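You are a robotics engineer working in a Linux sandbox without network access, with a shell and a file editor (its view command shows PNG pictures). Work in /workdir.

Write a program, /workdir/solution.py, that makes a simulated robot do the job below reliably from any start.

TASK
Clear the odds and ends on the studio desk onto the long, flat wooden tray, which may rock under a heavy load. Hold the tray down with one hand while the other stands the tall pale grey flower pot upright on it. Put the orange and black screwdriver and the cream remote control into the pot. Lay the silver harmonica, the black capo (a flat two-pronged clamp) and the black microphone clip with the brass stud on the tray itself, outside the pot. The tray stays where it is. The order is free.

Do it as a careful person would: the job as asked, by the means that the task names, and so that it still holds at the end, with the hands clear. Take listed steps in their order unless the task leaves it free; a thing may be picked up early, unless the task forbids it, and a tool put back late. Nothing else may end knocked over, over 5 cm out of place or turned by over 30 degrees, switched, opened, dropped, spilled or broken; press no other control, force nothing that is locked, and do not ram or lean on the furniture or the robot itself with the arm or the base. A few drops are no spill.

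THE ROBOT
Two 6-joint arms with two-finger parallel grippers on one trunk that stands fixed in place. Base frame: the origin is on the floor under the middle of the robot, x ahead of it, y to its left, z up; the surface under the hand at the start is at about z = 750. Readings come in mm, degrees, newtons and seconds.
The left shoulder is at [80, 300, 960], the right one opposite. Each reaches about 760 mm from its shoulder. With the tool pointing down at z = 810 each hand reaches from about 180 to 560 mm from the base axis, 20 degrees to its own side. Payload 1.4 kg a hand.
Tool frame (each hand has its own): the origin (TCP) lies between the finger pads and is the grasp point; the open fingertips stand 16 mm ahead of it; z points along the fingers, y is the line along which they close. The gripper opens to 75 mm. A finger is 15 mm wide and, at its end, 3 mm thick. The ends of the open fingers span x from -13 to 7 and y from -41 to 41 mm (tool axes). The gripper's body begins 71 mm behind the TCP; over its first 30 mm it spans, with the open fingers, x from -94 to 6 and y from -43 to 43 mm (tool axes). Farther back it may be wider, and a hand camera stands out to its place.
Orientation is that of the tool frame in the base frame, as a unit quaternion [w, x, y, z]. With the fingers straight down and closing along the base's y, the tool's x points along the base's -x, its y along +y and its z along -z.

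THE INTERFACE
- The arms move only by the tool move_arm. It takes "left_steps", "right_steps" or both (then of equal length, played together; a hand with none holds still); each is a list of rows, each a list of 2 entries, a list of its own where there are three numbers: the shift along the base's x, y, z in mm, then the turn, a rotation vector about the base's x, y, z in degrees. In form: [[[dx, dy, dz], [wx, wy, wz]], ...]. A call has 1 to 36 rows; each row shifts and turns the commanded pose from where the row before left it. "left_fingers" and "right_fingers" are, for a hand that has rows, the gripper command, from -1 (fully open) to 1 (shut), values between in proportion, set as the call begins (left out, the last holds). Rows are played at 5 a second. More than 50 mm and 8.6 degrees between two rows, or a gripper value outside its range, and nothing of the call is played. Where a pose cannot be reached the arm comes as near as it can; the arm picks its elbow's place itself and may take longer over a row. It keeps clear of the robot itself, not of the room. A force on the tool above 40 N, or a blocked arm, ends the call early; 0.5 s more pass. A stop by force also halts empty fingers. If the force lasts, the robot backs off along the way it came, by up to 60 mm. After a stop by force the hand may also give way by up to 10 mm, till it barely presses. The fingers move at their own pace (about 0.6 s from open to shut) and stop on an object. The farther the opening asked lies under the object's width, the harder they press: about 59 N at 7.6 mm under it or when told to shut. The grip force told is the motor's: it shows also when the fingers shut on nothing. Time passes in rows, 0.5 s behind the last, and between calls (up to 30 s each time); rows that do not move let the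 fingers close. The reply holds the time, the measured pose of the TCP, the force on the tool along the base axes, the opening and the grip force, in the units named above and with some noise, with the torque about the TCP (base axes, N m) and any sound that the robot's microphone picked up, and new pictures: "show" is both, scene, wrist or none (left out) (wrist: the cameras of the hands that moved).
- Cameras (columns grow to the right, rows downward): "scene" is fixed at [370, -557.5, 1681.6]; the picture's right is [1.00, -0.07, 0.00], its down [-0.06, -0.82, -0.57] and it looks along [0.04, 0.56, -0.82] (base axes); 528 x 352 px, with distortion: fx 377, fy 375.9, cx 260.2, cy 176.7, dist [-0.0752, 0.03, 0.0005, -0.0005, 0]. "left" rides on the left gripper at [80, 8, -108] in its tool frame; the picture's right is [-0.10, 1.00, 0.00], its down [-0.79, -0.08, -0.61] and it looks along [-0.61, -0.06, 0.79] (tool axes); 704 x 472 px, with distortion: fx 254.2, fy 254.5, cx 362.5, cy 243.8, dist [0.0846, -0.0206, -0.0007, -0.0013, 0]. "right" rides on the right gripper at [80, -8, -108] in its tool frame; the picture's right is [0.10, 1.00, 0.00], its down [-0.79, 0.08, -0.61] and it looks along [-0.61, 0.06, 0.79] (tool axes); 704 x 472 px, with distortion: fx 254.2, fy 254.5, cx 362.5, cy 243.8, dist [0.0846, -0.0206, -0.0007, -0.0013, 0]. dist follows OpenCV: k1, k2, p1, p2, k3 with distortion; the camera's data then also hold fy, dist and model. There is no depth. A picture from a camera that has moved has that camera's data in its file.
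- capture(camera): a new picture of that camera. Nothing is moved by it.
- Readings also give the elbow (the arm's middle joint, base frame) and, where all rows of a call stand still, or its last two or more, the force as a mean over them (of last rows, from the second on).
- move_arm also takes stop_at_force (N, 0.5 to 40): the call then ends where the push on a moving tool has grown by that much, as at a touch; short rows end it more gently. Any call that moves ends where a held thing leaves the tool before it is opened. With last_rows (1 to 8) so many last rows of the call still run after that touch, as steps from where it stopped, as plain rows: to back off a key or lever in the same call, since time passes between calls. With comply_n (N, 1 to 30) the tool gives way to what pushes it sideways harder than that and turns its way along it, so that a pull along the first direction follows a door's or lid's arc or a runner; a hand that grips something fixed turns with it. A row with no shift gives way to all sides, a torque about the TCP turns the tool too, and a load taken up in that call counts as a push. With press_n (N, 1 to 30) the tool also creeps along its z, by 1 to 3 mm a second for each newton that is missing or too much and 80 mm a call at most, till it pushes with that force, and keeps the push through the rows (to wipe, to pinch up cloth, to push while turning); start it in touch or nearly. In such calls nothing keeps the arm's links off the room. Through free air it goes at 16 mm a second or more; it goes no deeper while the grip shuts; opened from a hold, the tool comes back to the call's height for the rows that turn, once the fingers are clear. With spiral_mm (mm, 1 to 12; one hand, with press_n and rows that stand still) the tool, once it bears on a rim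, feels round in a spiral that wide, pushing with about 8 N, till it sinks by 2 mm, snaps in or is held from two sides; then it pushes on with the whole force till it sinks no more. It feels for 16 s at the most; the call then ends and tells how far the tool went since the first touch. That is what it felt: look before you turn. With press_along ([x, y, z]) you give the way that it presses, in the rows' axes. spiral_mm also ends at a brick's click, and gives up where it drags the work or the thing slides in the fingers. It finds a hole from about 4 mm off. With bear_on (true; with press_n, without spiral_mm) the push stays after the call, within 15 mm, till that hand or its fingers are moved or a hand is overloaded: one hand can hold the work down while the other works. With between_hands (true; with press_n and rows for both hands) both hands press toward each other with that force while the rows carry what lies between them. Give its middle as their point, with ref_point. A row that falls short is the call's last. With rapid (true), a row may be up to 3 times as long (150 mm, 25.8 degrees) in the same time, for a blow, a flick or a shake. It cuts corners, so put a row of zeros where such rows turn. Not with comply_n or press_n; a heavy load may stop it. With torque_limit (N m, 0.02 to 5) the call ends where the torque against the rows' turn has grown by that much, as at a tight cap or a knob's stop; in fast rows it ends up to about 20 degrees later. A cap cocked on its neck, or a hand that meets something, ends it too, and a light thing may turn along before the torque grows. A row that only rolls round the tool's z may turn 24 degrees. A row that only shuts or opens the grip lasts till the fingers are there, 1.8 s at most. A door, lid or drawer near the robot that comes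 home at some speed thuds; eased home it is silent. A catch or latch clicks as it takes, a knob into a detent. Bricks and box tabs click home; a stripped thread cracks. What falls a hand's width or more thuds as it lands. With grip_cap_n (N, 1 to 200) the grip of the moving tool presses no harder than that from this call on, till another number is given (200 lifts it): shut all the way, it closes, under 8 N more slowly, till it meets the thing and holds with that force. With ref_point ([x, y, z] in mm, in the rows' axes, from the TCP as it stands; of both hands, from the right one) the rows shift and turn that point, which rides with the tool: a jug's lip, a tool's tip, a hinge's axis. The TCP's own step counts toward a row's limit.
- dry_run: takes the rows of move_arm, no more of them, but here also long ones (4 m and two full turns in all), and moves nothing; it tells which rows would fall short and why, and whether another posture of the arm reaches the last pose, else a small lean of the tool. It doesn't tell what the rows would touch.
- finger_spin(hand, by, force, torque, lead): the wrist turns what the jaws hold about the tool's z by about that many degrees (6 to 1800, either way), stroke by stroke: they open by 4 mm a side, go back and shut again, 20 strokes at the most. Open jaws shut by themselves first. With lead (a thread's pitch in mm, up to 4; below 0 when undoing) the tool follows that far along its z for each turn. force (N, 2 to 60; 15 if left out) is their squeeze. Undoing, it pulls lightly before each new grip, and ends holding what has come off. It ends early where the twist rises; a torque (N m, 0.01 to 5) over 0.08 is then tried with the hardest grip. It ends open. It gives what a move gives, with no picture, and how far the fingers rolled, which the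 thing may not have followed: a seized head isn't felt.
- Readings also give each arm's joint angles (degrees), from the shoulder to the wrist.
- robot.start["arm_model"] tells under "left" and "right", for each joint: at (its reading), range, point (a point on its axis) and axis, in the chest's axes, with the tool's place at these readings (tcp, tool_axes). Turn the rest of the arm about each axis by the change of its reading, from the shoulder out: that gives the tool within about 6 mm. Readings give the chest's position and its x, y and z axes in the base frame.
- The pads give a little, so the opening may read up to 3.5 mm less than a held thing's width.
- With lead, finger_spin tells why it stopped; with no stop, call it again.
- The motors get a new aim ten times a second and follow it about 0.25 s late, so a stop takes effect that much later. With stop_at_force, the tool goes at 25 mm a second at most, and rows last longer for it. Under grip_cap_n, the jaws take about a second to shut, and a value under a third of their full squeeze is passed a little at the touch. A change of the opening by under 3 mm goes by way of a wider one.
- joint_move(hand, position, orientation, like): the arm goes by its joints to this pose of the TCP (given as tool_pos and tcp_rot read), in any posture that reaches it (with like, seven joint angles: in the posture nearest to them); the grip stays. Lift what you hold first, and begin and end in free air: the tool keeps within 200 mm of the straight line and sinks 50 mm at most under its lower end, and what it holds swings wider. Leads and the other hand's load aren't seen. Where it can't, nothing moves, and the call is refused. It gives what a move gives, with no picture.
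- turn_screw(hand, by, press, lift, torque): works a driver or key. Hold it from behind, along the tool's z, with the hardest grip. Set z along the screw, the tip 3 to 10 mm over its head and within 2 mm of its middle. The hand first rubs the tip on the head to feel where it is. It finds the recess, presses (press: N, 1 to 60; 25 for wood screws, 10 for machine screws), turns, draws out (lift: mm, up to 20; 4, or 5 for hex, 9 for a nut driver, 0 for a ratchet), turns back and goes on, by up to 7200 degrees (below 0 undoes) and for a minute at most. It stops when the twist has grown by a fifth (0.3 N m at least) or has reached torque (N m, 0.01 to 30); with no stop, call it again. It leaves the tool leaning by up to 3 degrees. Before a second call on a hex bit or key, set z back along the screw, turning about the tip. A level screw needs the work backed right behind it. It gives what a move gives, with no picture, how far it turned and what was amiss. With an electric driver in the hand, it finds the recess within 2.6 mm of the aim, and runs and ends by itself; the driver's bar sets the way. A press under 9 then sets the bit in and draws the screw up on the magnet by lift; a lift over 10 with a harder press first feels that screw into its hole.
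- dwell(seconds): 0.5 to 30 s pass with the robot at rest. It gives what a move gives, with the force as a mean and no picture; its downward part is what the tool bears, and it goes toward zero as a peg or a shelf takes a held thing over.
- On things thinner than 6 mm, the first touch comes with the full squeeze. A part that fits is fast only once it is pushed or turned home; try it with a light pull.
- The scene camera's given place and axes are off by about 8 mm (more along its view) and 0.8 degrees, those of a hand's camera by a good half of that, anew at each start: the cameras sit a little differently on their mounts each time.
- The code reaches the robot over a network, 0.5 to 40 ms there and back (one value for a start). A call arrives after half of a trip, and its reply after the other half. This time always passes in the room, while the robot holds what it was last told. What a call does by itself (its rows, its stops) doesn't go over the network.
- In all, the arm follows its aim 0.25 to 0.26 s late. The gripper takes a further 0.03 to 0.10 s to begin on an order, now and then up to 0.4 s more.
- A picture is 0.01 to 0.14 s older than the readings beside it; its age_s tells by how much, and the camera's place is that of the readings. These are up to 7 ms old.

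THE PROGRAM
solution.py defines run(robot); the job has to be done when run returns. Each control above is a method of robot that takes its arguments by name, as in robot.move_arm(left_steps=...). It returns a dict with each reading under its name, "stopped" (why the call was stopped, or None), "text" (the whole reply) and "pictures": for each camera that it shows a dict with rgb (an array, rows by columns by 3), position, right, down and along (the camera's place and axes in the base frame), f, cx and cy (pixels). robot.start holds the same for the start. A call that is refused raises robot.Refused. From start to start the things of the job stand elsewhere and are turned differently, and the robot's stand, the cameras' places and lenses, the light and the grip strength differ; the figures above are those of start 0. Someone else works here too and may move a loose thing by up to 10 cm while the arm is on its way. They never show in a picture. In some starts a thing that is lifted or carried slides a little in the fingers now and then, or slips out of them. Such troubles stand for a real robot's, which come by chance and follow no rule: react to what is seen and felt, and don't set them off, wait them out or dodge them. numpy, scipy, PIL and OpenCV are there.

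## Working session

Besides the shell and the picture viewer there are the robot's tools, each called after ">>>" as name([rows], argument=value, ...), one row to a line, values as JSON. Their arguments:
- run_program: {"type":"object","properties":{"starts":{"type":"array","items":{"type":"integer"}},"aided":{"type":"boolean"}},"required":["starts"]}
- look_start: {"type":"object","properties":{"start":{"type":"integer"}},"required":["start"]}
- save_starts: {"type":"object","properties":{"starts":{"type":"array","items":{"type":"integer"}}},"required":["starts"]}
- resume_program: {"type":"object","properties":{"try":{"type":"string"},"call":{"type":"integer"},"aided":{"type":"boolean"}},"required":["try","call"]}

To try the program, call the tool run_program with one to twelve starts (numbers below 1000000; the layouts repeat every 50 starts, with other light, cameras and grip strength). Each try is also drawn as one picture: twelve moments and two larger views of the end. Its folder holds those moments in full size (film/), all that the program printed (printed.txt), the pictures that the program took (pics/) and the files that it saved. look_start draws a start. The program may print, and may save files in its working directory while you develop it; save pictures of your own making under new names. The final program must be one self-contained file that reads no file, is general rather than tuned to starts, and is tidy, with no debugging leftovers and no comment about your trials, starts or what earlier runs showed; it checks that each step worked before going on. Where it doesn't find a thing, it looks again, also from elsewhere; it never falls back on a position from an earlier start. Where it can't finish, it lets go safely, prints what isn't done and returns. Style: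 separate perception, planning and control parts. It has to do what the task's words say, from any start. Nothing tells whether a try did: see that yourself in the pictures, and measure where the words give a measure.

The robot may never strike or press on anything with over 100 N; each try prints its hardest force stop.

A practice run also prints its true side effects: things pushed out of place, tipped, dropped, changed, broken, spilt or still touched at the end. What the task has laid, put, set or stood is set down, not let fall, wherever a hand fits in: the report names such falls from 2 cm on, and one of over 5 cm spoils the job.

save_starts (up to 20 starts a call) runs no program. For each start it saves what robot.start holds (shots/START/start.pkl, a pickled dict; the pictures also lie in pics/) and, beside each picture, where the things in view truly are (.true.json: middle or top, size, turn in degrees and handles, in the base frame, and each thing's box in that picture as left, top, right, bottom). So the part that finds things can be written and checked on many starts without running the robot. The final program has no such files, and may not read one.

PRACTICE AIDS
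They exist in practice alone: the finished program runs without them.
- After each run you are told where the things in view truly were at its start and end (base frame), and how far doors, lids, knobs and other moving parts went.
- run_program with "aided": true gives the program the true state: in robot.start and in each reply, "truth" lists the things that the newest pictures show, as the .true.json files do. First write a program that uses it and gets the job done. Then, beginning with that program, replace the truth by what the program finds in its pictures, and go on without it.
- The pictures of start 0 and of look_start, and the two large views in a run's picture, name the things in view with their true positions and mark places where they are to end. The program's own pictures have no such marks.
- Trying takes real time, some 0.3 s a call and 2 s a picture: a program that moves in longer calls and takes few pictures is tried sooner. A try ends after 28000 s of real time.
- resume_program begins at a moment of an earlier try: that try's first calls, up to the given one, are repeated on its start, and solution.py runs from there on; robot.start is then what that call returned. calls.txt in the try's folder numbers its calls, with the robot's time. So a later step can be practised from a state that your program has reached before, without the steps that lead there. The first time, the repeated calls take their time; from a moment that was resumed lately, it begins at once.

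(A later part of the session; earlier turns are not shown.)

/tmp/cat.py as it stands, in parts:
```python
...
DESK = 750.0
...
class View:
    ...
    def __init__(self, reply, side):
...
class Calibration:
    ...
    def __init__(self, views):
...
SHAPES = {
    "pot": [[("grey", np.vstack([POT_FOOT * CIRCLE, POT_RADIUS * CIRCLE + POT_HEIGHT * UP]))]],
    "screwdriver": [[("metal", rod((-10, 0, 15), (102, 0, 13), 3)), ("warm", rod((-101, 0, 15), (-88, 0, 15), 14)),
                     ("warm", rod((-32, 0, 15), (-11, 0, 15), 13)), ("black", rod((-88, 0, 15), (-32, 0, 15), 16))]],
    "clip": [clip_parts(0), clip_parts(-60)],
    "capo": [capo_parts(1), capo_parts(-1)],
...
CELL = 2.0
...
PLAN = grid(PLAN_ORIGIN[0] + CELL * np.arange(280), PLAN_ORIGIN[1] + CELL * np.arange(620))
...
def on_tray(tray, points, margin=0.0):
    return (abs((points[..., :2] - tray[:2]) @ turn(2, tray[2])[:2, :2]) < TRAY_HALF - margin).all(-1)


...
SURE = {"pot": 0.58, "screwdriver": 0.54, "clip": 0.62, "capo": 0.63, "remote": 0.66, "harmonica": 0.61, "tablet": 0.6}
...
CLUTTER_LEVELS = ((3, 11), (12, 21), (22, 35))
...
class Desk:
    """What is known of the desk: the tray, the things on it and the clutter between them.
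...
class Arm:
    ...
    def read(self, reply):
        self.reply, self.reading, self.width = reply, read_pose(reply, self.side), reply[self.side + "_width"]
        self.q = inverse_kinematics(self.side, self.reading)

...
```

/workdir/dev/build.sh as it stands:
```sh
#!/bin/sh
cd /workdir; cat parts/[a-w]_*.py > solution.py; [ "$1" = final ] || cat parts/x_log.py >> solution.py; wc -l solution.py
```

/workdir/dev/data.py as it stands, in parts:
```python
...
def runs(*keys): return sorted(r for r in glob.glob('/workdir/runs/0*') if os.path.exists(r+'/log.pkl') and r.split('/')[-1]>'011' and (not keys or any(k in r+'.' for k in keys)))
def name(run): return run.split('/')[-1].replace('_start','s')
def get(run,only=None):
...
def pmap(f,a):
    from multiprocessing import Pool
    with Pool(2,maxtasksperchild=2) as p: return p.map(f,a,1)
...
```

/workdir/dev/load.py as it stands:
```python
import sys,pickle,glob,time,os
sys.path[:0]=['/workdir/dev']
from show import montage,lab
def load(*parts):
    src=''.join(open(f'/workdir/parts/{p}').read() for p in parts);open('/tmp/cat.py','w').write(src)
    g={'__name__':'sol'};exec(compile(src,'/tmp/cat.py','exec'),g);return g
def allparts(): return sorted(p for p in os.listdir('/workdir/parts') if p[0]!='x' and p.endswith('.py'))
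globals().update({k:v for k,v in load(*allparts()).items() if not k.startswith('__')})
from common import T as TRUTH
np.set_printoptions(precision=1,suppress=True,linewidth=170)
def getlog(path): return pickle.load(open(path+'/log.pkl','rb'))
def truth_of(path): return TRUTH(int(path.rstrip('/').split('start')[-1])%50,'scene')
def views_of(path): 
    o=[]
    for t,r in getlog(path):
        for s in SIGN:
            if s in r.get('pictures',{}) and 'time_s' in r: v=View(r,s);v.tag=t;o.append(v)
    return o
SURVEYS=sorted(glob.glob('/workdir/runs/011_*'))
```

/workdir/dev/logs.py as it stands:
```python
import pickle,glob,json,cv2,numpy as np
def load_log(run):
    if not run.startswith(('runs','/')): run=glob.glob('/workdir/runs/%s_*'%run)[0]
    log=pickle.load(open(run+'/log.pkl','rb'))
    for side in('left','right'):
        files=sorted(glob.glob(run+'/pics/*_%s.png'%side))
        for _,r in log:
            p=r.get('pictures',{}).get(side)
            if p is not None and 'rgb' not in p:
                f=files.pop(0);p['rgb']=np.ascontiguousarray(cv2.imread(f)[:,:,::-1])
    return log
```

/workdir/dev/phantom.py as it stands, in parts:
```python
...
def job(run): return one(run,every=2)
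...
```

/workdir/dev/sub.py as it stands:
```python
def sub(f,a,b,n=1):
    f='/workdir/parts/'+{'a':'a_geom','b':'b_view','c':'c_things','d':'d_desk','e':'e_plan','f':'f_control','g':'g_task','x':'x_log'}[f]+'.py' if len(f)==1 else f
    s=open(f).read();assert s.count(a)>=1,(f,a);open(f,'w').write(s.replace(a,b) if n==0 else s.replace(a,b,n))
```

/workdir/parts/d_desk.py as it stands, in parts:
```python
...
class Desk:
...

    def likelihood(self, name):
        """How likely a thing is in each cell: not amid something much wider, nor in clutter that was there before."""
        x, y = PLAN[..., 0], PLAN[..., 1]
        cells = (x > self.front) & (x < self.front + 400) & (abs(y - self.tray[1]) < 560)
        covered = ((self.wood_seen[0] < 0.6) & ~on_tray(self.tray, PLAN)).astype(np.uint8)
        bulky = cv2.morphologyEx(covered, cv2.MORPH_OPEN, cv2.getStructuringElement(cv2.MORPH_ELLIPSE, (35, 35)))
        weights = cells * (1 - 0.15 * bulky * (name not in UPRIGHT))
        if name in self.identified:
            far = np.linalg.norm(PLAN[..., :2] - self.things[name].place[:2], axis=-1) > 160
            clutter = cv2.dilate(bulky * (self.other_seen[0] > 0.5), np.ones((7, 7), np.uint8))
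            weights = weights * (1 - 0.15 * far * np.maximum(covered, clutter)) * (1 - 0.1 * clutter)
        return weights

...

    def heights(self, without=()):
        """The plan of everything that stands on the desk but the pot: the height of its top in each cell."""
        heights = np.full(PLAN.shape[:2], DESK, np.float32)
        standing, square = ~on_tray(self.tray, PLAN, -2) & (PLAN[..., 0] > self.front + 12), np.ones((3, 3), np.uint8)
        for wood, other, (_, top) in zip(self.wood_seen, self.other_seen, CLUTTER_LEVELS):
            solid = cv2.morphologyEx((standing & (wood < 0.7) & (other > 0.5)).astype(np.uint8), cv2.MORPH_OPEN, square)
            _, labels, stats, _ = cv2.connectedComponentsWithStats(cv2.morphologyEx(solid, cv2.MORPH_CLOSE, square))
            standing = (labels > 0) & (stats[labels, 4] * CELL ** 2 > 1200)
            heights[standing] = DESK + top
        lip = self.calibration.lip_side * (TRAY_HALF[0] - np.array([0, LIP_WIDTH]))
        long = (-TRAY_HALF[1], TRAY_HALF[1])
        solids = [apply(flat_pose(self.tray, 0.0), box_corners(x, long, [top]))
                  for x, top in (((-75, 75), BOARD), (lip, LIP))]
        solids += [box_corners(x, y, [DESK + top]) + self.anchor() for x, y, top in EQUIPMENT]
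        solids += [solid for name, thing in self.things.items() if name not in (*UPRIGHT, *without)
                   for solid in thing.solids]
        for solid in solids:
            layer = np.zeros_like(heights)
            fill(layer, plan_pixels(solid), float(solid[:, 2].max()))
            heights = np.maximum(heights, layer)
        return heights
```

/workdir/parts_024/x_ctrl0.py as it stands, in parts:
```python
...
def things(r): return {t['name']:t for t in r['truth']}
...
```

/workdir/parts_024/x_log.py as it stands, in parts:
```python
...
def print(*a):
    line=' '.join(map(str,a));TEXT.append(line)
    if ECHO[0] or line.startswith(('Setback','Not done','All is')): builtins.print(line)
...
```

View /workdir/pics/maps.png

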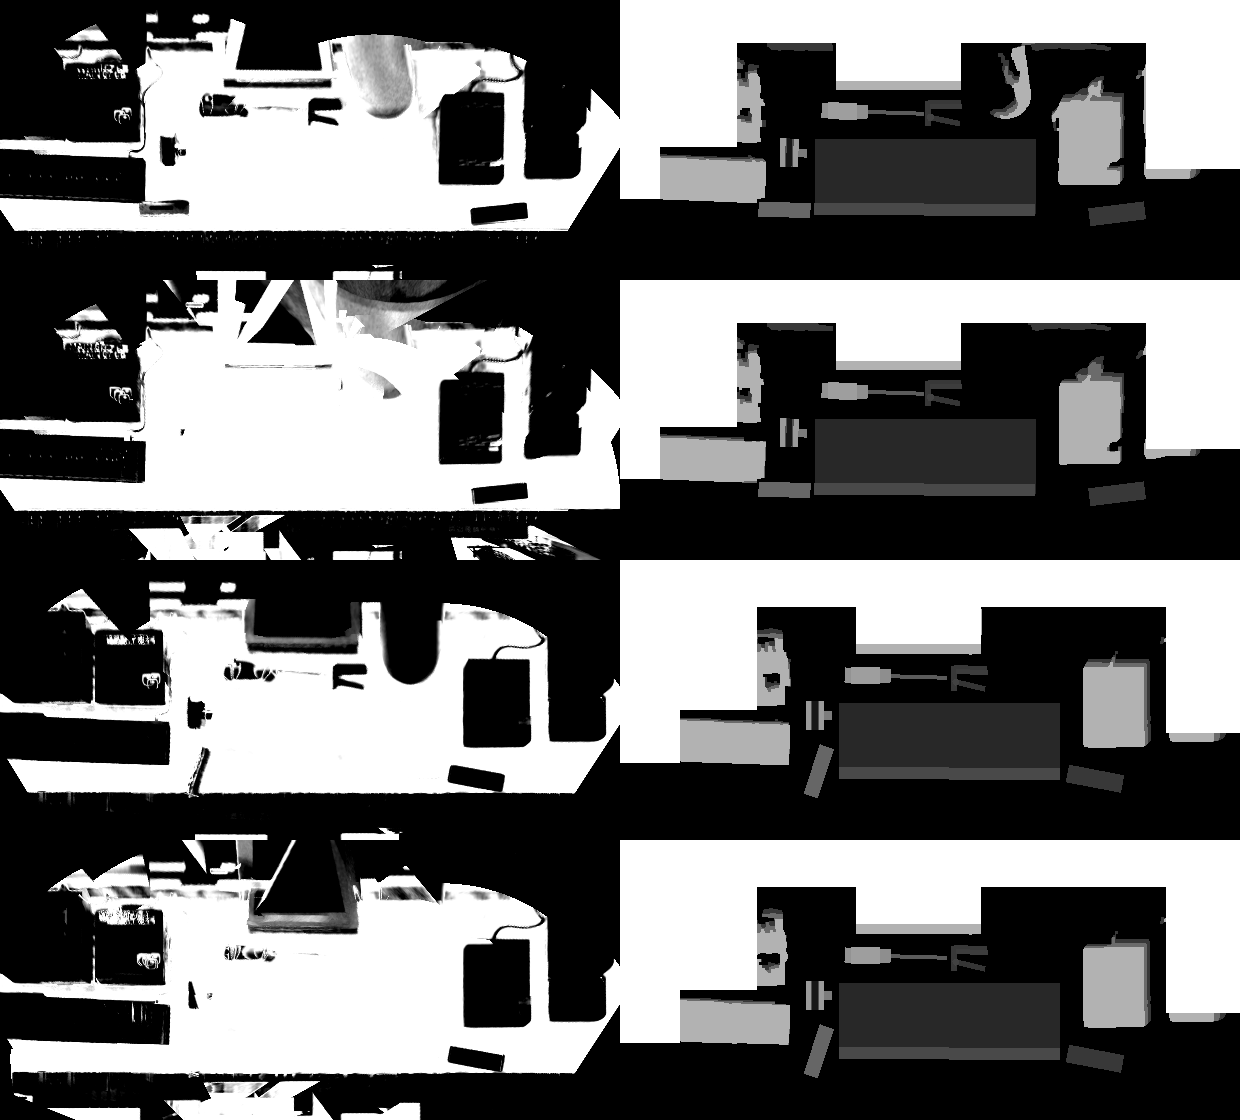

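```bash
cd /workdir/dev && python - <<'E'
from sub import sub
sub('d','''            clutter = cv2.dilate(bulky * (self.other_seen[0] > 0.5), np.ones((7, 7), np.uint8))
            weights = weights * (1 - 0.15 * far * np.maximum(covered, clutter)) * (1 - 0.1 * clutter)
''','''            clutter = cv2.dilate(self.clutter(), np.ones((7, 7), np.uint8)) > DESK
            weights = weights * (1 - 0.15 * far * covered) * (1 - 0.15 * clutter)
''')
sub('d','''    def heights(self, without=()):
        """The plan of everything that stands on the desk but the pot: the height of its top in each cell."""
        heights = np.full(PLAN.shape[:2], DESK, np.float32)
        standing, square = ~on_tray(self.tray, PLAN, -2) & (PLAN[..., 0] > self.front + 12), np.ones((3, 3), np.uint8)
        for wood, other, (_, top) in zip(self.wood_seen, self.other_seen, CLUTTER_LEVELS):
            solid = cv2.morphologyEx((standing & (wood < 0.7) & (other > 0.5)).astype(np.uint8), cv2.MORPH_OPEN, square)
            _, labels, stats, _ = cv2.connectedComponentsWithStats(cv2.morphologyEx(solid, cv2.MORPH_CLOSE, square))
            standing = (labels > 0) & (stats[labels, 4] * CELL ** 2 > 1200)
            heights[standing] = DESK + top
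        lip''','''    def heights(self, without=()):
        """The plan of everything that stands on the desk but the pot: the height of its top in each cell."""
        heights = self.clutter()
        lip''')
sub('d','''    def likelihood(self, name):''','''    def clutter(self):
        """The height in each cell of what is neither wood nor a thing of the job."""
        heights = np.full(PLAN.shape[:2], DESK, np.float32)
        standing, square = ~on_tray(self.tray, PLAN, -2) & (PLAN[..., 0] > self.front + 12), np.ones((3, 3), np.uint8)
        for wood, other, (_, top) in zip(self.wood_seen, self.other_seen, CLUTTER_LEVELS):
            solid = cv2.morphologyEx((standing & (wood < 0.7) & (other > 0.5)).astype(np.uint8), cv2.MORPH_OPEN, square)
            _, labels, stats, _ = cv2.connectedComponentsWithStats(cv2.morphologyEx(solid, cv2.MORPH_CLOSE, square))
            standing = (labels > 0) & (stats[labels, 4] * CELL ** 2 > 1200)
            heights[standing] = DESK + top
        return heights

    def likelihood(self, name):''')
E
export OMP_NUM_THREADS=1 OPENBLAS_NUM_THREADS=1; time python phantom.py 024_start101 024_start105 024_start87 024_start96 | head -12; grep -n "def released_at" -A12 ../parts/e_plan.py
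```

```text
92 [0.39, 0.49, 0.51, 0.51]
024s105 137 seek harmonica [ 553. -289.  180.] raw 0.60 -> 0.51 tray False front+202
024s105 141 seek harmonica [ 499. -293.  180.] raw 0.51 -> 0.51 tray False front+148
024s105 135 seek harmonica [ 590. -315.   91.] raw 0.50 -> 0.50 tray False front+239
024s105 151 seek harmonica [449. 324.  -5.] raw 0.59 -> 0.50 tray False front+97
024s105 146 seek harmonica [455. 320.   1.] raw 0.59 -> 0.50 tray False front+104
024s105 149 seek harmonica [453. 323.  -5.] raw 0.58 -> 0.50 tray False front+101
024s87 98 seek harmonica [ 554. -291.    0.] raw 0.58 -> 0.50 tray False front+204
024s101 21 approach harmonica [414.  62.  84.] raw 0.49 -> 0.49 tray True front+68
024s105 189 seek harmonica [ 457. -295.   87.] raw 0.49 -> 0.49 tray False front+106
024s105 124 seek harmonica [453. 325.  -3.] raw 0.57 -> 0.49 tray False front+102
024s105 150 seek harmonica [455. 324.  -2.] raw 0.57 -> 0.48 tray False front+104
203:    def released_at(self, T, ground):
204-        """The thing as it lies once the fingers have opened at this pose."""
205-        T = T @ self.in_hand
206-        return self.thing.at([T[0, 3], T[1, 3], np.degrees(np.arctan2(T[1, 0], T[0, 0]))], ground)
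207-
208-    def following(self, thing):
209-        """The same grasp of the thing as it has now been seen, or None if that is too different."""
210-        change = twist_between(self.thing.pose, thing.pose)
211-        if thing.parts is not self.thing.parts or np.linalg.norm(change) > 25:
212-            return None
213-        T = thing.pose @ np.linalg.inv(self.thing.pose) @ self.pose
214-        return Grasp(self.side, thing, T, self.skew, self.width, self.opening, self.score)
215-
real	2m15.084s
user	3m48.067s
sys	0m3.063s
```

```bash
cd /workdir/dev && cat > surveys.py <<'E'
from data import *
import re
G=Desk.__init__.__globals__
def one(run):
    C,V=get(run,lambda k,i,t:k<8)
    class Cal:
        def __new__(cls,views): return C
    G['Calibration']=Cal;D=Desk(V[:8])
    F=re.findall(r'find (\w+) \[([^\]]*)\] q([\d.]+) v(\d)',open(run+'/debug.txt').read())[:7]
    return [(name(run),n,np.linalg.norm(D.things[n].place[:2]-np.array(m.split(),float)[:2]),float(q),D.things[n].quality) for n,m,q,_ in F]
if __name__=='__main__':
    O=sum(pmap(one,[r for r in runs() if r.split('/')[-1]>'021']),[])
    for n in SHAPES:
        a=np.array([x[2:] for x in O if x[1]==n]);print(n,len(a),'moved max %.1f'%a[:,0].max(),'q min %.2f -> %.2f, median %.2f -> %.2f'%(*a[:,1:].min(0),*np.median(a[:,1:],0)))
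    for x in O:
        if x[2]>5 or x[4]<SURE[x[1]]: print(x)
E
export OMP_NUM_THREADS=1 OPENBLAS_NUM_THREADS=1; time python surveys.py
```

```text
Still running in the background as job /tmp/bash_jobs.1000/4559ffa774a6 (pid 9062).
```

```bash
cd /workdir && cat parts/f_control.py; sed -n 1,45p parts/a_geom.py
```

```text
# =============================================================================
# Control: moving a soft arm along planned poses, and feeling for contact
# =============================================================================

PLAY = np.array([0.22, 0.6, 0.4, 0.27, 0.27, 0.25])  # degrees by which friction makes each joint trail its command
STIFFNESS = np.array([80.0, 80, 80, 10, 10, 10])  # N m per radian
WEIGHT = {"pot": 6.0, "screwdriver": 1.0, "remote": 0.4, "harmonica": 0.6, "capo": 0.4, "clip": 0.4}  # N
FAST, STEADY, SLOW, CREEP = 32.0, 20.0, 11.0, 3.5  # mm per row
STILL = [[0, 0, 0], [0, 0, 0]]


class Setback(Exception):
    """A step did not work out."""


class Arm:
    """Commands run ahead of the wanted joint angles by the friction's play, the load's sag and a learnt bias."""

    def __init__(self, robot, side):
        self.robot, self.side, self.calibration = robot, side, None
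        self.read(robot.start)
        self.command, self.bias, self.free_bias, self.held = self.reading, np.zeros(6), np.zeros(6), None

    def read(self, reply):
        self.reply, self.reading, self.width = reply, read_pose(reply, self.side), reply[self.side + "_width"]
        self.q = inverse_kinematics(self.side, self.reading)

    @property
    def pose(self):
        return nudged(self.reading, self.calibration.error(self.side, self.q))

    def sag(self, q):
        if self.held is None:
            return np.zeros(np.shape(q))
        T, points, axes = arm_chain(self.side, q)
        levers = apply(T, [self.held.load.mean(0)]) - points
        return np.degrees((np.cross(levers, -WEIGHT[self.held.thing.name] * UP) * axes).sum(-1) / 1000 / STIFFNESS)

    def lag(self):
        return inverse_kinematics(self.side, self.command) - self.q + self.sag(self.q) - self.bias

    def send(self, rows, opening=None, **options):
        if opening is not None:
            options[self.side + "_fingers"] = float(np.clip(1 - 2 * opening / OPEN, -1, 1))
        try:
            self.read(self.robot.move_arm(**{self.side + "_steps": rows}, **options))
        except self.robot.Refused as refusal:
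            raise Setback(str(refusal)) from refusal
        if self.reply["stopped"]:
            self.command = self.reading
            raise Setback(self.reply["stopped"])

    def follow(self, joints, speeds, opening=None, touching=False, show=None):
        """Goes straight in joint space through the given joint readings, at a speed for each stretch."""
        path, pace = [self.q], [speeds[0]]
        for goal, speed in zip(joints, speeds):
            count = int(2 * abs(goal - path[-1]).max()) + 1
            path, pace = path + list(np.linspace(path[-1], goal, count + 1)[1:]), pace + [speed] * count
        play = [np.clip(self.lag(), -PLAY, PLAY)]
        for step in np.diff(path, axis=0):
            play.append(np.clip(play[-1] + 8 * step, -PLAY, PLAY))
        commands = np.add(path, play) - self.sag(path) + self.bias
        commands = np.vstack([inverse_kinematics(self.side, self.command), commands])
        T = forward_kinematics(self.side, commands)
        twists, pace = twist_between(T[:-1], T[1:]), np.array(pace)
        shifts, turns = np.linalg.norm(twists[:, :3], axis=1), np.linalg.norm(twists[:, 3:], axis=1)
        times = np.r_[0, np.cumsum(np.maximum(shifts / pace, turns / np.minimum(6, pace / 3)) + 1e-9)]
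        ticks = np.linspace(0, times[-1], int(times[-1]) + 2)[1:]
        commands = np.stack([np.interp(ticks, times, column) for column in commands.T], 1)
        T = np.concatenate([self.command[None], forward_kinematics(self.side, commands)])
        rows = twist_between(T[:-1], T[1:]).reshape(-1, 2, 3).tolist() + [STILL]
        for first in range(0, len(rows), 36):
            shown = show if show and first + 36 >= len(rows) else "none"
            self.send(rows[first:first + 36], opening if first == 0 else None, show=shown)
        self.command = T[-1]
        if not touching:
            self.bias = self.bias + self.lag() - np.clip(self.lag(), -PLAY, PLAY)

    def move(self, poses, speed, **options):
        self.follow(self.calibration.joints(self.side, poses), [speed] * len(poses), **options)

    def line(self, goal, speed, **options):
        self.move(straight_line(self.pose, goal)[1:], speed, **options)

    def rise(self, height, obstacles, **options):
        """Goes straight up, gently at first, as far as the joints and what is overhead allow."""
        poses = shifted(self.pose, np.linspace(0, height, 9)[:, None] * UP)
        joints, headroom = self.calibration.joints(self.side, poses), obstacles.headroom(poses)
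        able = (joint_margin(joints) > -2) & (headroom > min(headroom[0] - 1, 0))
        last = max(1, np.cumprod(able[1:]).sum())
        self.follow(joints[1:1 + last], [2 * CREEP] + [SLOW] * 7, **options)
        return poses[last]

    def touch_down(self, goal, beyond=7.0, limit=20.0):
        """Lowers the tool until it is held up; tells how far above goal that is."""
        self.line(shifted(goal, 12 * UP), SLOW, touching=True)
        while True:
            self.line(shifted(goal, -beyond * UP), CREEP, touching=True)
            height = self.pose[2, 3] - goal[2, 3]
            if height + beyond > 3.5:
                return height
            beyond += 6
            if beyond > limit:
                raise Setback("nothing was felt where the surface should be")

    def is_blocked(self, goal):
        """Whether something has kept the tool from a goal below it; mere friction yields to a little more push."""
        before = self.pose
        miss = (before - goal)[:3, 3]
        if miss[2] > 10:
            self.line(shifted(goal, -7 * UP), 2 * CREEP, touching=True)
            return (before - self.pose)[2, 3] < 4
        return np.linalg.norm(miss[:2]) > 14

    def sink(self):
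        """Lowers the tool step by step until something holds it up."""
        for _ in range(30):
            goal = shifted(self.pose, -16 * UP)
            self.line(goal, SLOW, touching=True)
            if self.is_blocked(goal):
                return

    def grip(self, grasp):
        """Shuts the fingers, with no more push on the ground than keeps the lower one down on it."""
        if grasp.thing.name != "pot":
            sink = 1.5 + abs(grasp.pose[2, 1]) * (grasp.opening - grasp.width) / 2
            push = self.reply[self.side + "_ft_force"][2]
            self.line(shifted(self.pose, -sink * 10 / max(push, 10) * UP), CREEP, touching=True)
        self.send([STILL] * 5, opening=0)
        if not max(3, 0.55 * grasp.width) < self.width < grasp.width + 8:
            raise Setback("the fingers did not shut on the " + grasp.thing.name)
        self.held, self.free_bias = grasp, self.bias

    def holds(self):
        return self.held is not None and self.width > max(2.5, 0.4 * self.held.width)

    def check_hold(self):
        if not self.holds():
            raise Setback("the " + self.held.thing.name + " slipped out")

    def relax(self):
        """Takes the tension out of the arm once the load rests on something, so that the hand stays where it is."""
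        if self.held is not None and self.held.thing.name == "pot":
            self.bias = self.free_bias
        self.held = None
        self.follow([self.q], [2 * CREEP], touching=True)

    def let_go(self, opening):
        self.held = None
        self.send([STILL] * 4, opening=opening)

    def bear_down(self, force):
        self.send([STILL] * 5, press_n=force, press_along=[0, 0, -1], bear_on=True)
        if not self.reply.get(self.side + "_still pressing with"):
            raise Setback("the " + self.side + " hand does not bear down")

    def lift_off(self, obstacles):
        """Bearing down has lowered the command; by how much shows when the hand is lifted."""
        goal = self.rise(HOVER, obstacles, touching=True)
        self.command = shifted(self.command, (self.pose - goal)[2, 3] * UP)
        self.rise(20, obstacles)
"""Clears the odds and ends on the studio desk onto the tray, with two arms and their hand cameras.

The parts, in order: geometry, perception (pictures, calibration, things, the desk's plan), planning (grasps,
places, free ways), control (one soft arm), and the job, which checks each step and recovers from setbacks.
"""

import copy
import itertools
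from collections import namedtuple

import cv2
import numpy as np
from scipy.ndimage import gaussian_filter1d
from scipy.sparse.csgraph import dijkstra
from scipy.spatial.transform import Rotation

# =============================================================================
# Geometry: poses are 4 x 4 matrices in the base frame, in mm and degrees
# =============================================================================

DESK = 750.0
SIGN = {"left": 1, "right": -1}
OTHER = {"left": "right", "right": "left"}
JOINT_LOW = np.array([-140.0, -80, 30, -84, 8, -114])
JOINT_HIGH = np.array([165.0, 110, 168, 84, 172, 114])
UPPER_ARM, FOREARM, FOREARM_BEND = 264.0, np.hypot(60, 245), np.arctan2(60, 245)
WRIST_LINK, WRIST_TO_TCP = 74.0, np.array([44.0, 0, 166.2])
UP = np.array([0.0, 0, 1])


def turn(axis, degrees):
    """Rotation matrices about the x (0), y (1) or z (2) axis."""
    a = np.radians(np.asarray(degrees, float))
    i, j = (axis + 1) % 3, (axis + 2) % 3
    R = np.zeros(a.shape + (3, 3))
    R[..., axis, axis] = 1
    R[..., i, i] = R[..., j, j] = np.cos(a)
    R[..., j, i], R[..., i, j] = np.sin(a), -np.sin(a)
    return R


def from_rotvec(degrees):
    degrees = np.array(degrees, float)
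    return Rotation.from_rotvec(degrees.reshape(-1, 3), degrees=True).as_matrix().reshape(degrees.shape + (3,))
```

```bash
cat /tmp/bash_jobs.1000/4559ffa774a6/stdout /tmp/bash_jobs.1000/4559ffa774a6/stderr
```

```text
pot 44 moved max 1.1 q min 0.35 -> 0.35, median 0.70 -> 0.70
screwdriver 44 moved max 2.0 q min 0.63 -> 0.63, median 0.69 -> 0.69
clip 44 moved max 0.1 q min 0.38 -> 0.38, median 0.73 -> 0.73
capo 44 moved max 0.5 q min 0.74 -> 0.74, median 0.82 -> 0.82
remote 44 moved max 0.8 q min 0.73 -> 0.73, median 0.82 -> 0.82
harmonica 44 moved max 0.2 q min 0.60 -> 0.60, median 0.70 -> 0.70
tablet 44 moved max 0.0 q min 0.85 -> 0.85, median 0.94 -> 0.94
('021s160', 'pot', np.float64(0.0), 0.39, np.float64(0.39252413411963466))
('021s160', 'harmonica', np.float64(0.024632037836806852), 0.61, np.float64(0.6072049396246706))
('021s94', 'clip', np.float64(0.03499813685268326), 0.38, np.float64(0.37940381274446144))
('022s66', 'pot', np.float64(0.0), 0.37, np.float64(0.37126760569911366))
('023s81', 'harmonica', np.float64(0.034076524695751675), 0.6, np.float64(0.5960180855318491))
('024s105', 'pot', np.float64(1.118033988749895), 0.4, np.float64(0.39423394246712623))
('024s87', 'pot', np.float64(0.0), 0.4, np.float64(0.4002591989554494))
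('024s95', 'pot', np.float64(0.0), 0.35, np.float64(0.347527280996654))
('024s99', 'pot', np.float64(0.0), 0.57, np.float64(0.5732190581196235))

real	11m6.256s
user	20m48.660s
sys	0m33.307s
```

```bash
cd /workdir && sh dev/build.sh && rm -rf parts_025 && cp -r parts parts_025 && awk 'length>120' parts/[a-w]_*.py | head; python -c "import ast;ast.parse(open('solution.py').read())" && echo ok
```

```text
2005 solution.py
ok
```

>>> run_program(starts=[105,87,95,99,102,103,104,107,108,109,111,112])

```text
start 105: the program ran to its end; ended at 358 s after 109 calls; force stops 0; side effects: none; picture: runs/025_start105/film.png
truly, at the start (base frame, mm): capo middle [574.0, -48.0, 756.0], turned -90.0 degrees; keyboard tray middle [450.0, -10.0, 757.0], turned -90.0 degrees; flower pot middle [620.0, -170.0, 843.0], turned -90.0 degrees; cross screwdriver middle [580.0, 100.0, 765.0], turned -90.0 degrees; remote control middle [378.0, -395.0, 755.0], turned 6.0 degrees; harmonica middle [385.0, 269.0, 760.0], turned -90.0 degrees; microphone clip middle [500.0, 252.0, 765.0], turned -90.0 degrees; fifth c mini keyboard key middle [431.0, 320.0, 767.0], turned to -0.0 degrees (shut 0.0, open 3.0); fourth b mini keyboard key middle [429.0, 338.0, 767.0], turned to -0.0 degrees (shut 0.0, open 3.0); fourth a sharp mini keyboard key middle [448.0, 347.0, 773.0], turned to -0.0 degrees (shut 0.0, open 3.0); stop key middle [471.0, -323.0, 779.0], slid to -0.0 (shut 0.0, open 3.0); fourth a mini keyboard key middle [426.0, 357.0, 767.0], turned to -0.0 degrees (shut 0.0, open 3.0); fourth g sharp mini keyboard key middle [449.0, 365.0, 773.0], turned to -0.0 degrees (shut 0.0, open 3.0); play key middle [471.0, -351.0, 779.0], slid to -0.0 (shut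 0.0, open 3.0); fourth g mini keyboard key middle [426.0, 375.0, 767.0], turned to -0.0 degrees (shut 0.0, open 3.0); fourth f sharp mini keyboard key middle [450.0, 383.0, 773.0], turned to -0.0 degrees (shut 0.0, open 3.0)
truly, at the end (base frame, mm): capo middle [465.0, 28.0, 764.0], turned -91.0 degrees; keyboard tray middle [450.0, -10.0, 757.0], turned -90.0 degrees; flower pot middle [474.0, -117.0, 851.0], turned -81.0 degrees; cross screwdriver middle [467.0, -94.0, 853.0], turned -148.0 degrees; remote control middle [477.0, -116.0, 792.0], turned -114.0 degrees; harmonica middle [461.0, 180.0, 768.0], turned -1.0 degrees; microphone clip middle [474.0, 120.0, 773.0], turned -93.0 degrees; fourth b mini keyboard key middle [429.0, 338.0, 767.0], turned to -0.0 degrees (shut 0.0, open 3.0); fifth c mini keyboard key middle [431.0, 320.0, 767.0], turned to -0.0 degrees (shut 0.0, open 3.0); fourth g mini keyboard key middle [426.0, 375.0, 767.0], turned to -0.0 degrees (shut 0.0, open 3.0); fourth a sharp mini keyboard key middle [448.0, 347.0, 773.0], turned to -0.0 degrees (shut 0.0, open 3.0); fourth f mini keyboard key middle [431.0, 394.0, 767.0], turned to -0.0 degrees (shut 0.0, open 3.0); fourth g sharp mini keyboard key middle [449.0, 365.0, 773.0], turned to -0.0 degrees (shut 0.0, open 3.0); fourth f sharp mini keyboard key middle [450.0, 383.0, 773.0], turned to -0.0 degrees (shut 0.0, open 3.0); fourth e mini keyboard key middle [431.0, 409.0, 767.0], turned to -0.0 degrees (shut 0.0, open 3.0); fourth d sharp mini keyboard key middle [451.0, 419.0, 773.0], turned to -0.0 degrees (shut 0.0, open 3.0)
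truly, parts that move: fifth c mini keyboard key turns from 0 (shut) to 3 (open) degrees: -0 at the start, -0 to -0 on the way, -0 at the end; fourth b mini keyboard key turns from 0 (shut) to 3 (open) degrees: -0 at the start, -0 to -0 on the way, -0 at the end; fourth a sharp mini keyboard key turns from 0 (shut) to 3 (open) degrees: -0 at the start, -0 to -0 on the way, -0 at the end; stop key slides from 0 (shut) to 3 (open) mm: -0 at the start, -0 to -0 on the way, -0 at the end; fourth a mini keyboard key turns from 0 (shut) to 3 (open) degrees: -0 at the start, -0 to -0 on the way, -0 at the end; fourth g sharp mini keyboard key turns from 0 (shut) to 3 (open) degrees: -0 at the start, -0 to -0 on the way, -0 at the end; play key slides from 0 (shut) to 3 (open) mm: -0 at the start, -0 to -0 on the way, -0 at the end; fourth g mini keyboard key turns from 0 (shut) to 3 (open) degrees: -0 at the start, -0 to -0 on the way, -0 at the end
All is done.

start 87: the program ran to its end; ended at 359 s after 104 calls; force stops 0; side effects: none; picture: runs/025_start87/film.png
truly, at the start (base frame, mm): capo middle [574.0, -48.0, 756.0], turned -90.0 degrees; keyboard tray middle [450.0, -10.0, 757.0], turned -90.0 degrees; flower pot middle [620.0, -170.0, 843.0], turned -90.0 degrees; cross screwdriver middle [575.0, 130.0, 765.0], turned 93.0 degrees; remote control middle [385.0, -315.0, 755.0], turned 0.0 degrees; harmonica middle [390.0, 263.0, 760.0], turned -173.0 degrees; microphone clip middle [500.0, 252.0, 765.0], turned -90.0 degrees; stop key middle [471.0, -323.0, 779.0], slid to -0.0 (shut 0.0, open 3.0); fifth c mini keyboard key middle [431.0, 320.0, 767.0], turned to -0.0 degrees (shut 0.0, open 3.0); fourth b mini keyboard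 key middle [429.0, 338.0, 767.0], turned to -0.0 degrees (shut 0.0, open 3.0); play key middle [471.0, -351.0, 779.0], slid to -0.0 (shut 0.0, open 3.0); fourth a sharp mini keyboard key middle [448.0, 347.0, 773.0], turned to -0.0 degrees (shut 0.0, open 3.0); fourth a mini keyboard key middle [426.0, 357.0, 767.0], turned to -0.0 degrees (shut 0.0, open 3.0); fourth g sharp mini keyboard key middle [449.0, 365.0, 773.0], turned to -0.0 degrees (shut 0.0, open 3.0); record key middle [471.0, -379.0, 779.0], slid to -0.0 (shut 0.0, open 3.0); fourth g mini keyboard key middle [426.0, 375.0, 767.0], turned to -0.0 degrees (shut 0.0, open 3.0)
truly, at the end (base frame, mm): capo middle [453.0, 10.0, 764.0], turned -105.0 degrees; keyboard tray middle [450.0, -10.0, 757.0], turned -90.0 degrees; flower pot middle [473.0, -118.0, 851.0], turned -80.0 degrees; cross screwdriver middle [474.0, -101.0, 864.0], turned 178.0 degrees; harmonica middle [454.0, 169.0, 768.0], turned -173.0 degrees; microphone clip middle [476.0, 84.0, 773.0], turned -90.0 degrees; fourth b mini keyboard key middle [429.0, 338.0, 767.0], turned to -0.0 degrees (shut 0.0, open 3.0); fourth a mini keyboard key middle [426.0, 357.0, 767.0], turned to -0.0 degrees (shut 0.0, open 3.0); fifth c mini keyboard key middle [431.0, 320.0, 767.0], turned to -0.0 degrees (shut 0.0, open 3.0); fourth g mini keyboard key middle [426.0, 375.0, 767.0], turned to -0.0 degrees (shut 0.0, open 3.0); fourth a sharp mini keyboard key middle [448.0, 347.0, 773.0], turned to -0.0 degrees (shut 0.0, open 3.0); fourth f mini keyboard key middle [431.0, 394.0, 767.0], turned to -0.0 degrees (shut 0.0, open 3.0); fourth g sharp mini keyboard key middle [449.0, 365.0, 773.0], turned to -0.0 degrees (shut 0.0, open 3.0); fourth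 f sharp mini keyboard key middle [450.0, 383.0, 773.0], turned to -0.0 degrees (shut 0.0, open 3.0); fourth e mini keyboard key middle [431.0, 409.0, 767.0], turned to -0.0 degrees (shut 0.0, open 3.0); fourth d mini keyboard key middle [428.0, 429.0, 767.0], turned to -0.0 degrees (shut 0.0, open 3.0)
truly, parts that move: stop key slides from 0 (shut) to 3 (open) mm: -0 at the start, -0 to -0 on the way, -0 at the end; fifth c mini keyboard key turns from 0 (shut) to 3 (open) degrees: -0 at the start, -0 to -0 on the way, -0 at the end; fourth b mini keyboard key turns from 0 (shut) to 3 (open) degrees: -0 at the start, -0 to -0 on the way, -0 at the end; play key slides from 0 (shut) to 3 (open) mm: -0 at the start, -0 to -0 on the way, -0 at the end; fourth a sharp mini keyboard key turns from 0 (shut) to 3 (open) degrees: -0 at the start, -0 to -0 on the way, -0 at the end; fourth a mini keyboard key turns from 0 (shut) to 3 (open) degrees: -0 at the start, -0 to -0 on the way, -0 at the end; fourth g sharp mini keyboard key turns from 0 (shut) to 3 (open) degrees: -0 at the start, -0 to -0 on the way, -0 at the end; record key slides from 0 (shut) to 3 (open) mm: -0 at the start, -0 to -0 on the way, -0 at the end
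All is done.

start 95: the program ran to its end; ended at 356 s after 106 calls; force stops 0; side effects: none; picture: runs/025_start95/film.png
truly, at the start (base frame, mm): capo middle [524.0, 2.0, 756.0], turned -90.0 degrees; keyboard tray middle [400.0, 40.0, 757.0], turned -90.0 degrees; flower pot middle [570.0, -120.0, 843.0], turned -90.0 degrees; cross screwdriver middle [530.0, 150.0, 765.0], turned -90.0 degrees; remote control middle [339.0, -254.0, 755.0], turned 4.0 degrees; harmonica middle [353.0, 318.0, 760.0], turned -176.0 degrees; microphone clip middle [523.0, 307.0, 765.0], turned 14.0 degrees; play key middle [421.0, -301.0, 779.0], slid to -0.0 (shut 0.0, open 3.0); record key middle [421.0, -329.0, 779.0], slid to -0.0 (shut 0.0, open 3.0); stop key middle [421.0, -273.0, 779.0], slid to -0.0 (shut 0.0, open 3.0); arm key middle [472.0, -301.0, 779.0], slid to -0.0 (shut 0.0, open 3.0); rewind key middle [472.0, -329.0, 779.0], slid to -0.0 (shut 0.0, open 3.0); solo key middle [472.0, -273.0, 779.0], slid to -0.0 (shut 0.0, open 3.0); transport controller middle [465.0, -285.0, 763.0], turned -90.0 degrees; fifth c mini keyboard key middle [381.0, 370.0, 767.0], turned to -0.0 degrees (shut 0.0, open 3.0); fourth a sharp mini keyboard key middle [398.0, 397.0, 773.0], turned to -0.0 degrees (shut 0.0, open 3.0)
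truly, at the end (base frame, mm): capo middle [415.0, 72.0, 764.0], turned -89.0 degrees; keyboard tray middle [400.0, 40.0, 757.0], turned -90.0 degrees; flower pot middle [419.0, -64.0, 851.0], turned -72.0 degrees; cross screwdriver middle [406.0, -75.0, 851.0], turned -23.0 degrees; harmonica middle [411.0, 228.0, 768.0], turned -176.0 degrees; microphone clip middle [417.0, 161.0, 773.0], turned 1.0 degrees; fifth c mini keyboard key middle [381.0, 370.0, 767.0], turned to -0.0 degrees (shut 0.0, open 3.0); fourth b mini keyboard key middle [379.0, 388.0, 767.0], turned to -0.0 degrees (shut 0.0, open 3.0); fourth a mini keyboard key middle [376.0, 407.0, 767.0], turned to -0.0 degrees (shut 0.0, open 3.0); fourth a sharp mini keyboard key middle [398.0, 397.0, 773.0], turned to -0.0 degrees (shut 0.0, open 3.0); fourth g sharp mini keyboard key middle [399.0, 415.0, 773.0], turned to -0.0 degrees (shut 0.0, open 3.0); fourth g mini keyboard key middle [376.0, 425.0, 767.0], turned to -0.0 degrees (shut 0.0, open 3.0); fourth f sharp mini keyboard key middle [400.0, 433.0, 773.0], turned to -0.0 degrees (shut 0.0, open 3.0); fourth f mini keyboard key middle [381.0, 444.0, 767.0], turned to -0.0 degrees (shut 0.0, open 3.0); fourth e mini keyboard key middle [381.0, 459.0, 767.0], turned to -0.0 degrees (shut 0.0, open 3.0); fourth d sharp mini keyboard key middle [401.0, 469.0, 773.0], turned to -0.0 degrees (shut 0.0, open 3.0)
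truly, parts that move: play key slides from 0 (shut) to 3 (open) mm: -0 at the start, -0 to -0 on the way, -0 at the end; record key slides from 0 (shut) to 3 (open) mm: -0 at the start, -0 to -0 on the way, -0 at the end; stop key slides from 0 (shut) to 3 (open) mm: -0 at the start, -0 to -0 on the way, -0 at the end; arm key slides from 0 (shut) to 3 (open) mm: -0 at the start, -0 to -0 on the way, -0 at the end; rewind key slides from 0 (shut) to 3 (open) mm: -0 at the start, -0 to -0 on the way, -0 at the end; solo key slides from 0 (shut) to 3 (open) mm: -0 at the start, -0 to -0 on the way, -0 at the end; fifth c mini keyboard key turns from 0 (shut) to 3 (open) degrees: -0 at the start, -0 to -0 on the way, -0 at the end; fourth a sharp mini keyboard key turns from 0 (shut) to 3 (open) degrees: -0 at the start, -0 to -0 on the way, -0 at the end
All is done.

start 99: the program ran to its end; ended at 355 s after 106 calls; force stops 0; side effects: none; picture: runs/025_start99/film.png
truly, at the start (base frame, mm): capo middle [624.0, -48.0, 756.0], turned -90.0 degrees; keyboard tray middle [500.0, -10.0, 757.0], turned -90.0 degrees; flower pot middle [670.0, -170.0, 843.0], turned -90.0 degrees; cross screwdriver middle [619.0, 132.0, 765.0], turned -90.0 degrees; remote control middle [439.0, -330.0, 755.0], turned 164.0 degrees; harmonica middle [435.0, 269.0, 760.0], turned -90.0 degrees; microphone clip middle [536.0, 257.0, 765.0], turned -75.0 degrees; fifth c mini keyboard key middle [481.0, 320.0, 767.0], turned to -0.0 degrees (shut 0.0, open 3.0); fourth b mini keyboard key middle [479.0, 338.0, 767.0], turned to -0.0 degrees (shut 0.0, open 3.0); fourth a mini keyboard key middle [476.0, 357.0, 767.0], turned to -0.0 degrees (shut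 0.0, open 3.0); fourth a sharp mini keyboard key middle [498.0, 347.0, 773.0], turned to -0.0 degrees (shut 0.0, open 3.0); fourth g mini keyboard key middle [476.0, 375.0, 767.0], turned to -0.0 degrees (shut 0.0, open 3.0); stop key middle [521.0, -323.0, 779.0], slid to -0.0 (shut 0.0, open 3.0); fourth g sharp mini keyboard key middle [499.0, 365.0, 773.0], turned to -0.0 degrees (shut 0.0, open 3.0); play key middle [521.0, -351.0, 779.0], slid to -0.0 (shut 0.0, open 3.0); fourth f mini keyboard key middle [481.0, 394.0, 767.0], turned to -0.0 degrees (shut 0.0, open 3.0)
truly, at the end (base frame, mm): capo middle [516.0, 32.0, 764.0], turned -90.0 degrees; keyboard tray middle [501.0, -10.0, 757.0], turned -90.0 degrees; flower pot middle [518.0, -118.0, 851.0], turned -79.0 degrees; cross screwdriver middle [512.0, -87.0, 865.0], turned -169.0 degrees; harmonica middle [516.0, 179.0, 768.0], turned 1.0 degrees; microphone clip middle [531.0, 110.0, 773.0], turned -94.0 degrees; fourth a mini keyboard key middle [476.0, 357.0, 767.0], turned to -0.0 degrees (shut 0.0, open 3.0); fourth b mini keyboard key middle [479.0, 338.0, 767.0], turned to -0.0 degrees (shut 0.0, open 3.0); fifth c mini keyboard key middle [481.0, 320.0, 767.0], turned to -0.0 degrees (shut 0.0, open 3.0); fourth g mini keyboard key middle [476.0, 375.0, 767.0], turned to -0.0 degrees (shut 0.0, open 3.0); fourth f mini keyboard key middle [481.0, 394.0, 767.0], turned to -0.0 degrees (shut 0.0, open 3.0); fourth a sharp mini keyboard key middle [498.0, 347.0, 773.0], turned to -0.0 degrees (shut 0.0, open 3.0); fourth g sharp mini keyboard key middle [499.0, 365.0, 773.0], turned to -0.0 degrees (shut 0.0, open 3.0); fourth e mini keyboard key middle [481.0, 409.0, 767.0], turned to -0.0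 degrees (shut 0.0, open 3.0); fourth f sharp mini keyboard key middle [500.0, 383.0, 773.0], turned to -0.0 degrees (shut 0.0, open 3.0); fourth d mini keyboard key middle [478.0, 429.0, 767.0], turned to -0.0 degrees (shut 0.0, open 3.0)
truly, parts that move: fifth c mini keyboard key turns from 0 (shut) to 3 (open) degrees: -0 at the start, -0 to -0 on the way, -0 at the end; fourth b mini keyboard key turns from 0 (shut) to 3 (open) degrees: -0 at the start, -0 to -0 on the way, -0 at the end; fourth a mini keyboard key turns from 0 (shut) to 3 (open) degrees: -0 at the start, -0 to -0 on the way, -0 at the end; fourth a sharp mini keyboard key turns from 0 (shut) to 3 (open) degrees: -0 at the start, -0 to -0 on the way, -0 at the end; fourth g mini keyboard key turns from 0 (shut) to 3 (open) degrees: -0 at the start, -0 to -0 on the way, -0 at the end; stop key slides from 0 (shut) to 3 (open) mm: -0 at the start, -0 to -0 on the way, -0 at the end; fourth g sharp mini keyboard key turns from 0 (shut) to 3 (open) degrees: -0 at the start, -0 to -0 on the way, -0 at the end; play key slides from 0 (shut) to 3 (open) mm: -0 at the start, -0 to -0 on the way, -0 at the end
All is done.

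start 102: the program ran to its end; ended at 330 s after 104 calls; force stops 0; side effects: none; picture: runs/025_start102/film.png
truly, at the start (base frame, mm): capo middle [524.0, 2.0, 756.0], turned -90.0 degrees; keyboard tray middle [400.0, 40.0, 757.0], turned -90.0 degrees; flower pot middle [570.0, -120.0, 843.0], turned -90.0 degrees; cross screwdriver middle [530.0, 150.0, 765.0], turned -90.0 degrees; remote control middle [328.0, -377.0, 755.0], turned -171.0 degrees; harmonica middle [354.0, 311.0, 760.0], turned -174.0 degrees; microphone clip middle [459.0, 309.0, 765.0], turned 179.0 degrees; play key middle [421.0, -301.0, 779.0], slid to -0.0 (shut 0.0, open 3.0); stop key middle [421.0, -273.0, 779.0], slid to -0.0 (shut 0.0, open 3.0); record key middle [421.0, -329.0, 779.0], slid to -0.0 (shut 0.0, open 3.0); arm key middle [472.0, -301.0, 779.0], slid to -0.0 (shut 0.0, open 3.0); solo key middle [472.0, -273.0, 779.0], slid to -0.0 (shut 0.0, open 3.0); rewind key middle [472.0, -329.0, 779.0], slid to -0.0 (shut 0.0, open 3.0); transport controller middle [465.0, -285.0, 763.0], turned -90.0 degrees; fifth c mini keyboard key middle [381.0, 370.0, 767.0], turned to -0.0 degrees (shut 0.0, open 3.0); fourth a sharp mini keyboard key middle [398.0, 397.0, 773.0], turned to -0.0 degrees (shut 0.0, open 3.0)
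truly, at the end (base frame, mm): capo middle [426.0, 84.0, 764.0], turned -91.0 degrees; keyboard tray middle [400.0, 40.0, 757.0], turned -90.0 degrees; flower pot middle [409.0, -64.0, 851.0], turned -80.0 degrees; cross screwdriver middle [402.0, -64.0, 874.0], turned 158.0 degrees; harmonica middle [412.0, 229.0, 768.0], turned -174.0 degrees; microphone clip middle [414.0, 169.0, 773.0], turned 179.0 degrees; fifth c mini keyboard key middle [381.0, 370.0, 767.0], turned to -0.0 degrees (shut 0.0, open 3.0); fourth b mini keyboard key middle [379.0, 388.0, 767.0], turned to -0.0 degrees (shut 0.0, open 3.0); fourth a mini keyboard key middle [376.0, 407.0, 767.0], turned to -0.0 degrees (shut 0.0, open 3.0); fourth a sharp mini keyboard key middle [398.0, 397.0, 773.0], turned to -0.0 degrees (shut 0.0, open 3.0); fourth g mini keyboard key middle [376.0, 425.0, 767.0], turned to -0.0 degrees (shut 0.0, open 3.0); fourth g sharp mini keyboard key middle [399.0, 415.0, 773.0], turned to -0.0 degrees (shut 0.0, open 3.0); fourth f sharp mini keyboard key middle [400.0, 433.0, 773.0], turned to -0.0 degrees (shut 0.0, open 3.0); fourth f mini keyboard key middle [381.0, 444.0, 767.0], turned to -0.0 degrees (shut 0.0, open 3.0); fourth e mini keyboard key middle [381.0, 459.0, 767.0], turned to -0.0 degrees (shut 0.0, open 3.0); fourth d sharp mini keyboard key middle [401.0, 469.0, 773.0], turned to -0.0 degrees (shut 0.0, open 3.0)
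truly, parts that move: play key slides from 0 (shut) to 3 (open) mm: -0 at the start, -0 to -0 on the way, -0 at the end; stop key slides from 0 (shut) to 3 (open) mm: -0 at the start, -0 to -0 on the way, -0 at the end; record key slides from 0 (shut) to 3 (open) mm: -0 at the start, -0 to -0 on the way, -0 at the end; arm key slides from 0 (shut) to 3 (open) mm: -0 at the start, -0 to -0 on the way, -0 at the end; solo key slides from 0 (shut) to 3 (open) mm: -0 at the start, -0 to -0 on the way, -0 at the end; rewind key slides from 0 (shut) to 3 (open) mm: -0 at the start, -0 to -0 on the way, -0 at the end; fifth c mini keyboard key turns from 0 (shut) to 3 (open) degrees: -0 at the start, -0 to -0 on the way, -0 at the end; fourth a sharp mini keyboard key turns from 0 (shut) to 3 (open) degrees: -0 at the start, -0 to -0 on the way, -0 at the end
All is done.

start 103: the program ran to its end; ended at 332 s after 103 calls; force stops 0; side effects: none; picture: runs/025_start103/film.png
truly, at the start (base frame, mm): capo middle [574.0, -48.0, 756.0], turned -90.0 degrees; keyboard tray middle [450.0, -10.0, 757.0], turned -90.0 degrees; flower pot middle [620.0, -170.0, 843.0], turned -90.0 degrees; cross screwdriver middle [587.0, 115.0, 765.0], turned 87.0 degrees; remote control middle [387.0, -307.0, 755.0], turned 3.0 degrees; harmonica middle [385.0, 269.0, 760.0], turned -90.0 degrees; microphone clip middle [500.0, 252.0, 765.0], turned -90.0 degrees; fifth c mini keyboard key middle [431.0, 320.0, 767.0], turned to -0.0 degrees (shut 0.0, open 3.0); fourth b mini keyboard key middle [429.0, 338.0, 767.0], turned to -0.0 degrees (shut 0.0, open 3.0); stop key middle [471.0, -323.0, 779.0], slid to -0.0 (shut 0.0, open 3.0); fourth a sharp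 mini keyboard key middle [448.0, 347.0, 773.0], turned to -0.0 degrees (shut 0.0, open 3.0); fourth a mini keyboard key middle [426.0, 357.0, 767.0], turned to -0.0 degrees (shut 0.0, open 3.0); play key middle [471.0, -351.0, 779.0], slid to -0.0 (shut 0.0, open 3.0); fourth g sharp mini keyboard key middle [449.0, 365.0, 773.0], turned to -0.0 degrees (shut 0.0, open 3.0); fourth g mini keyboard key middle [426.0, 375.0, 767.0], turned to -0.0 degrees (shut 0.0, open 3.0); record key middle [471.0, -379.0, 779.0], slid to -0.0 (shut 0.0, open 3.0)
truly, at the end (base frame, mm): capo middle [463.0, 31.0, 764.0], turned -90.0 degrees; keyboard tray middle [450.0, -10.0, 757.0], turned -90.0 degrees; flower pot middle [469.0, -122.0, 851.0], turned -80.0 degrees; cross screwdriver middle [465.0, -128.0, 853.0], turned 133.0 degrees; harmonica middle [457.0, 182.0, 768.0], turned 0.0 degrees; microphone clip middle [460.0, 121.0, 773.0], turned -94.0 degrees; fourth a mini keyboard key middle [430.0, 356.0, 767.0], turned to -0.0 degrees (shut 0.0, open 3.0); fourth b mini keyboard key middle [434.0, 337.0, 767.0], turned to -0.0 degrees (shut 0.0, open 3.0); fifth c mini keyboard key middle [436.0, 320.0, 767.0], turned to -0.0 degrees (shut 0.0, open 3.0); fourth g mini keyboard key middle [431.0, 374.0, 767.0], turned to -0.0 degrees (shut 0.0, open 3.0); fourth a sharp mini keyboard key middle [453.0, 347.0, 773.0], turned to -0.0 degrees (shut 0.0, open 3.0); fourth f mini keyboard key middle [435.0, 393.0, 767.0], turned to -0.0 degrees (shut 0.0, open 3.0); fourth g sharp mini keyboard key middle [454.0, 365.0, 773.0], turned to -0.0 degrees (shut 0.0, open 3.0); fourth f sharp mini keyboard key middle [454.0, 383.0, 773.0], turned to -0.0 degrees (shut 0.0, open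 3.0); fourth e mini keyboard key middle [435.0, 409.0, 767.0], turned to -0.0 degrees (shut 0.0, open 3.0); fourth d mini keyboard key middle [432.0, 428.0, 767.0], turned to -0.0 degrees (shut 0.0, open 3.0)
truly, parts that move: fifth c mini keyboard key turns from 0 (shut) to 3 (open) degrees: -0 at the start, -0 to -0 on the way, -0 at the end; fourth b mini keyboard key turns from 0 (shut) to 3 (open) degrees: -0 at the start, -0 to -0 on the way, -0 at the end; stop key slides from 0 (shut) to 3 (open) mm: -0 at the start, -0 to -0 on the way, -0 at the end; fourth a sharp mini keyboard key turns from 0 (shut) to 3 (open) degrees: -0 at the start, -0 to -0 on the way, -0 at the end; fourth a mini keyboard key turns from 0 (shut) to 3 (open) degrees: -0 at the start, -0 to -0 on the way, -0 at the end; play key slides from 0 (shut) to 3 (open) mm: -0 at the start, -0 to -0 on the way, -0 at the end; fourth g sharp mini keyboard key turns from 0 (shut) to 3 (open) degrees: -0 at the start, -0 to -0 on the way, -0 at the end; fourth g mini keyboard key turns from 0 (shut) to 3 (open) degrees: -0 at the start, -0 to -0 on the way, -0 at the end
All is done.

start 104: the program ran to its end; ended at 405 s after 125 calls; force stops 0; side effects: none; picture: runs/025_start104/film.png
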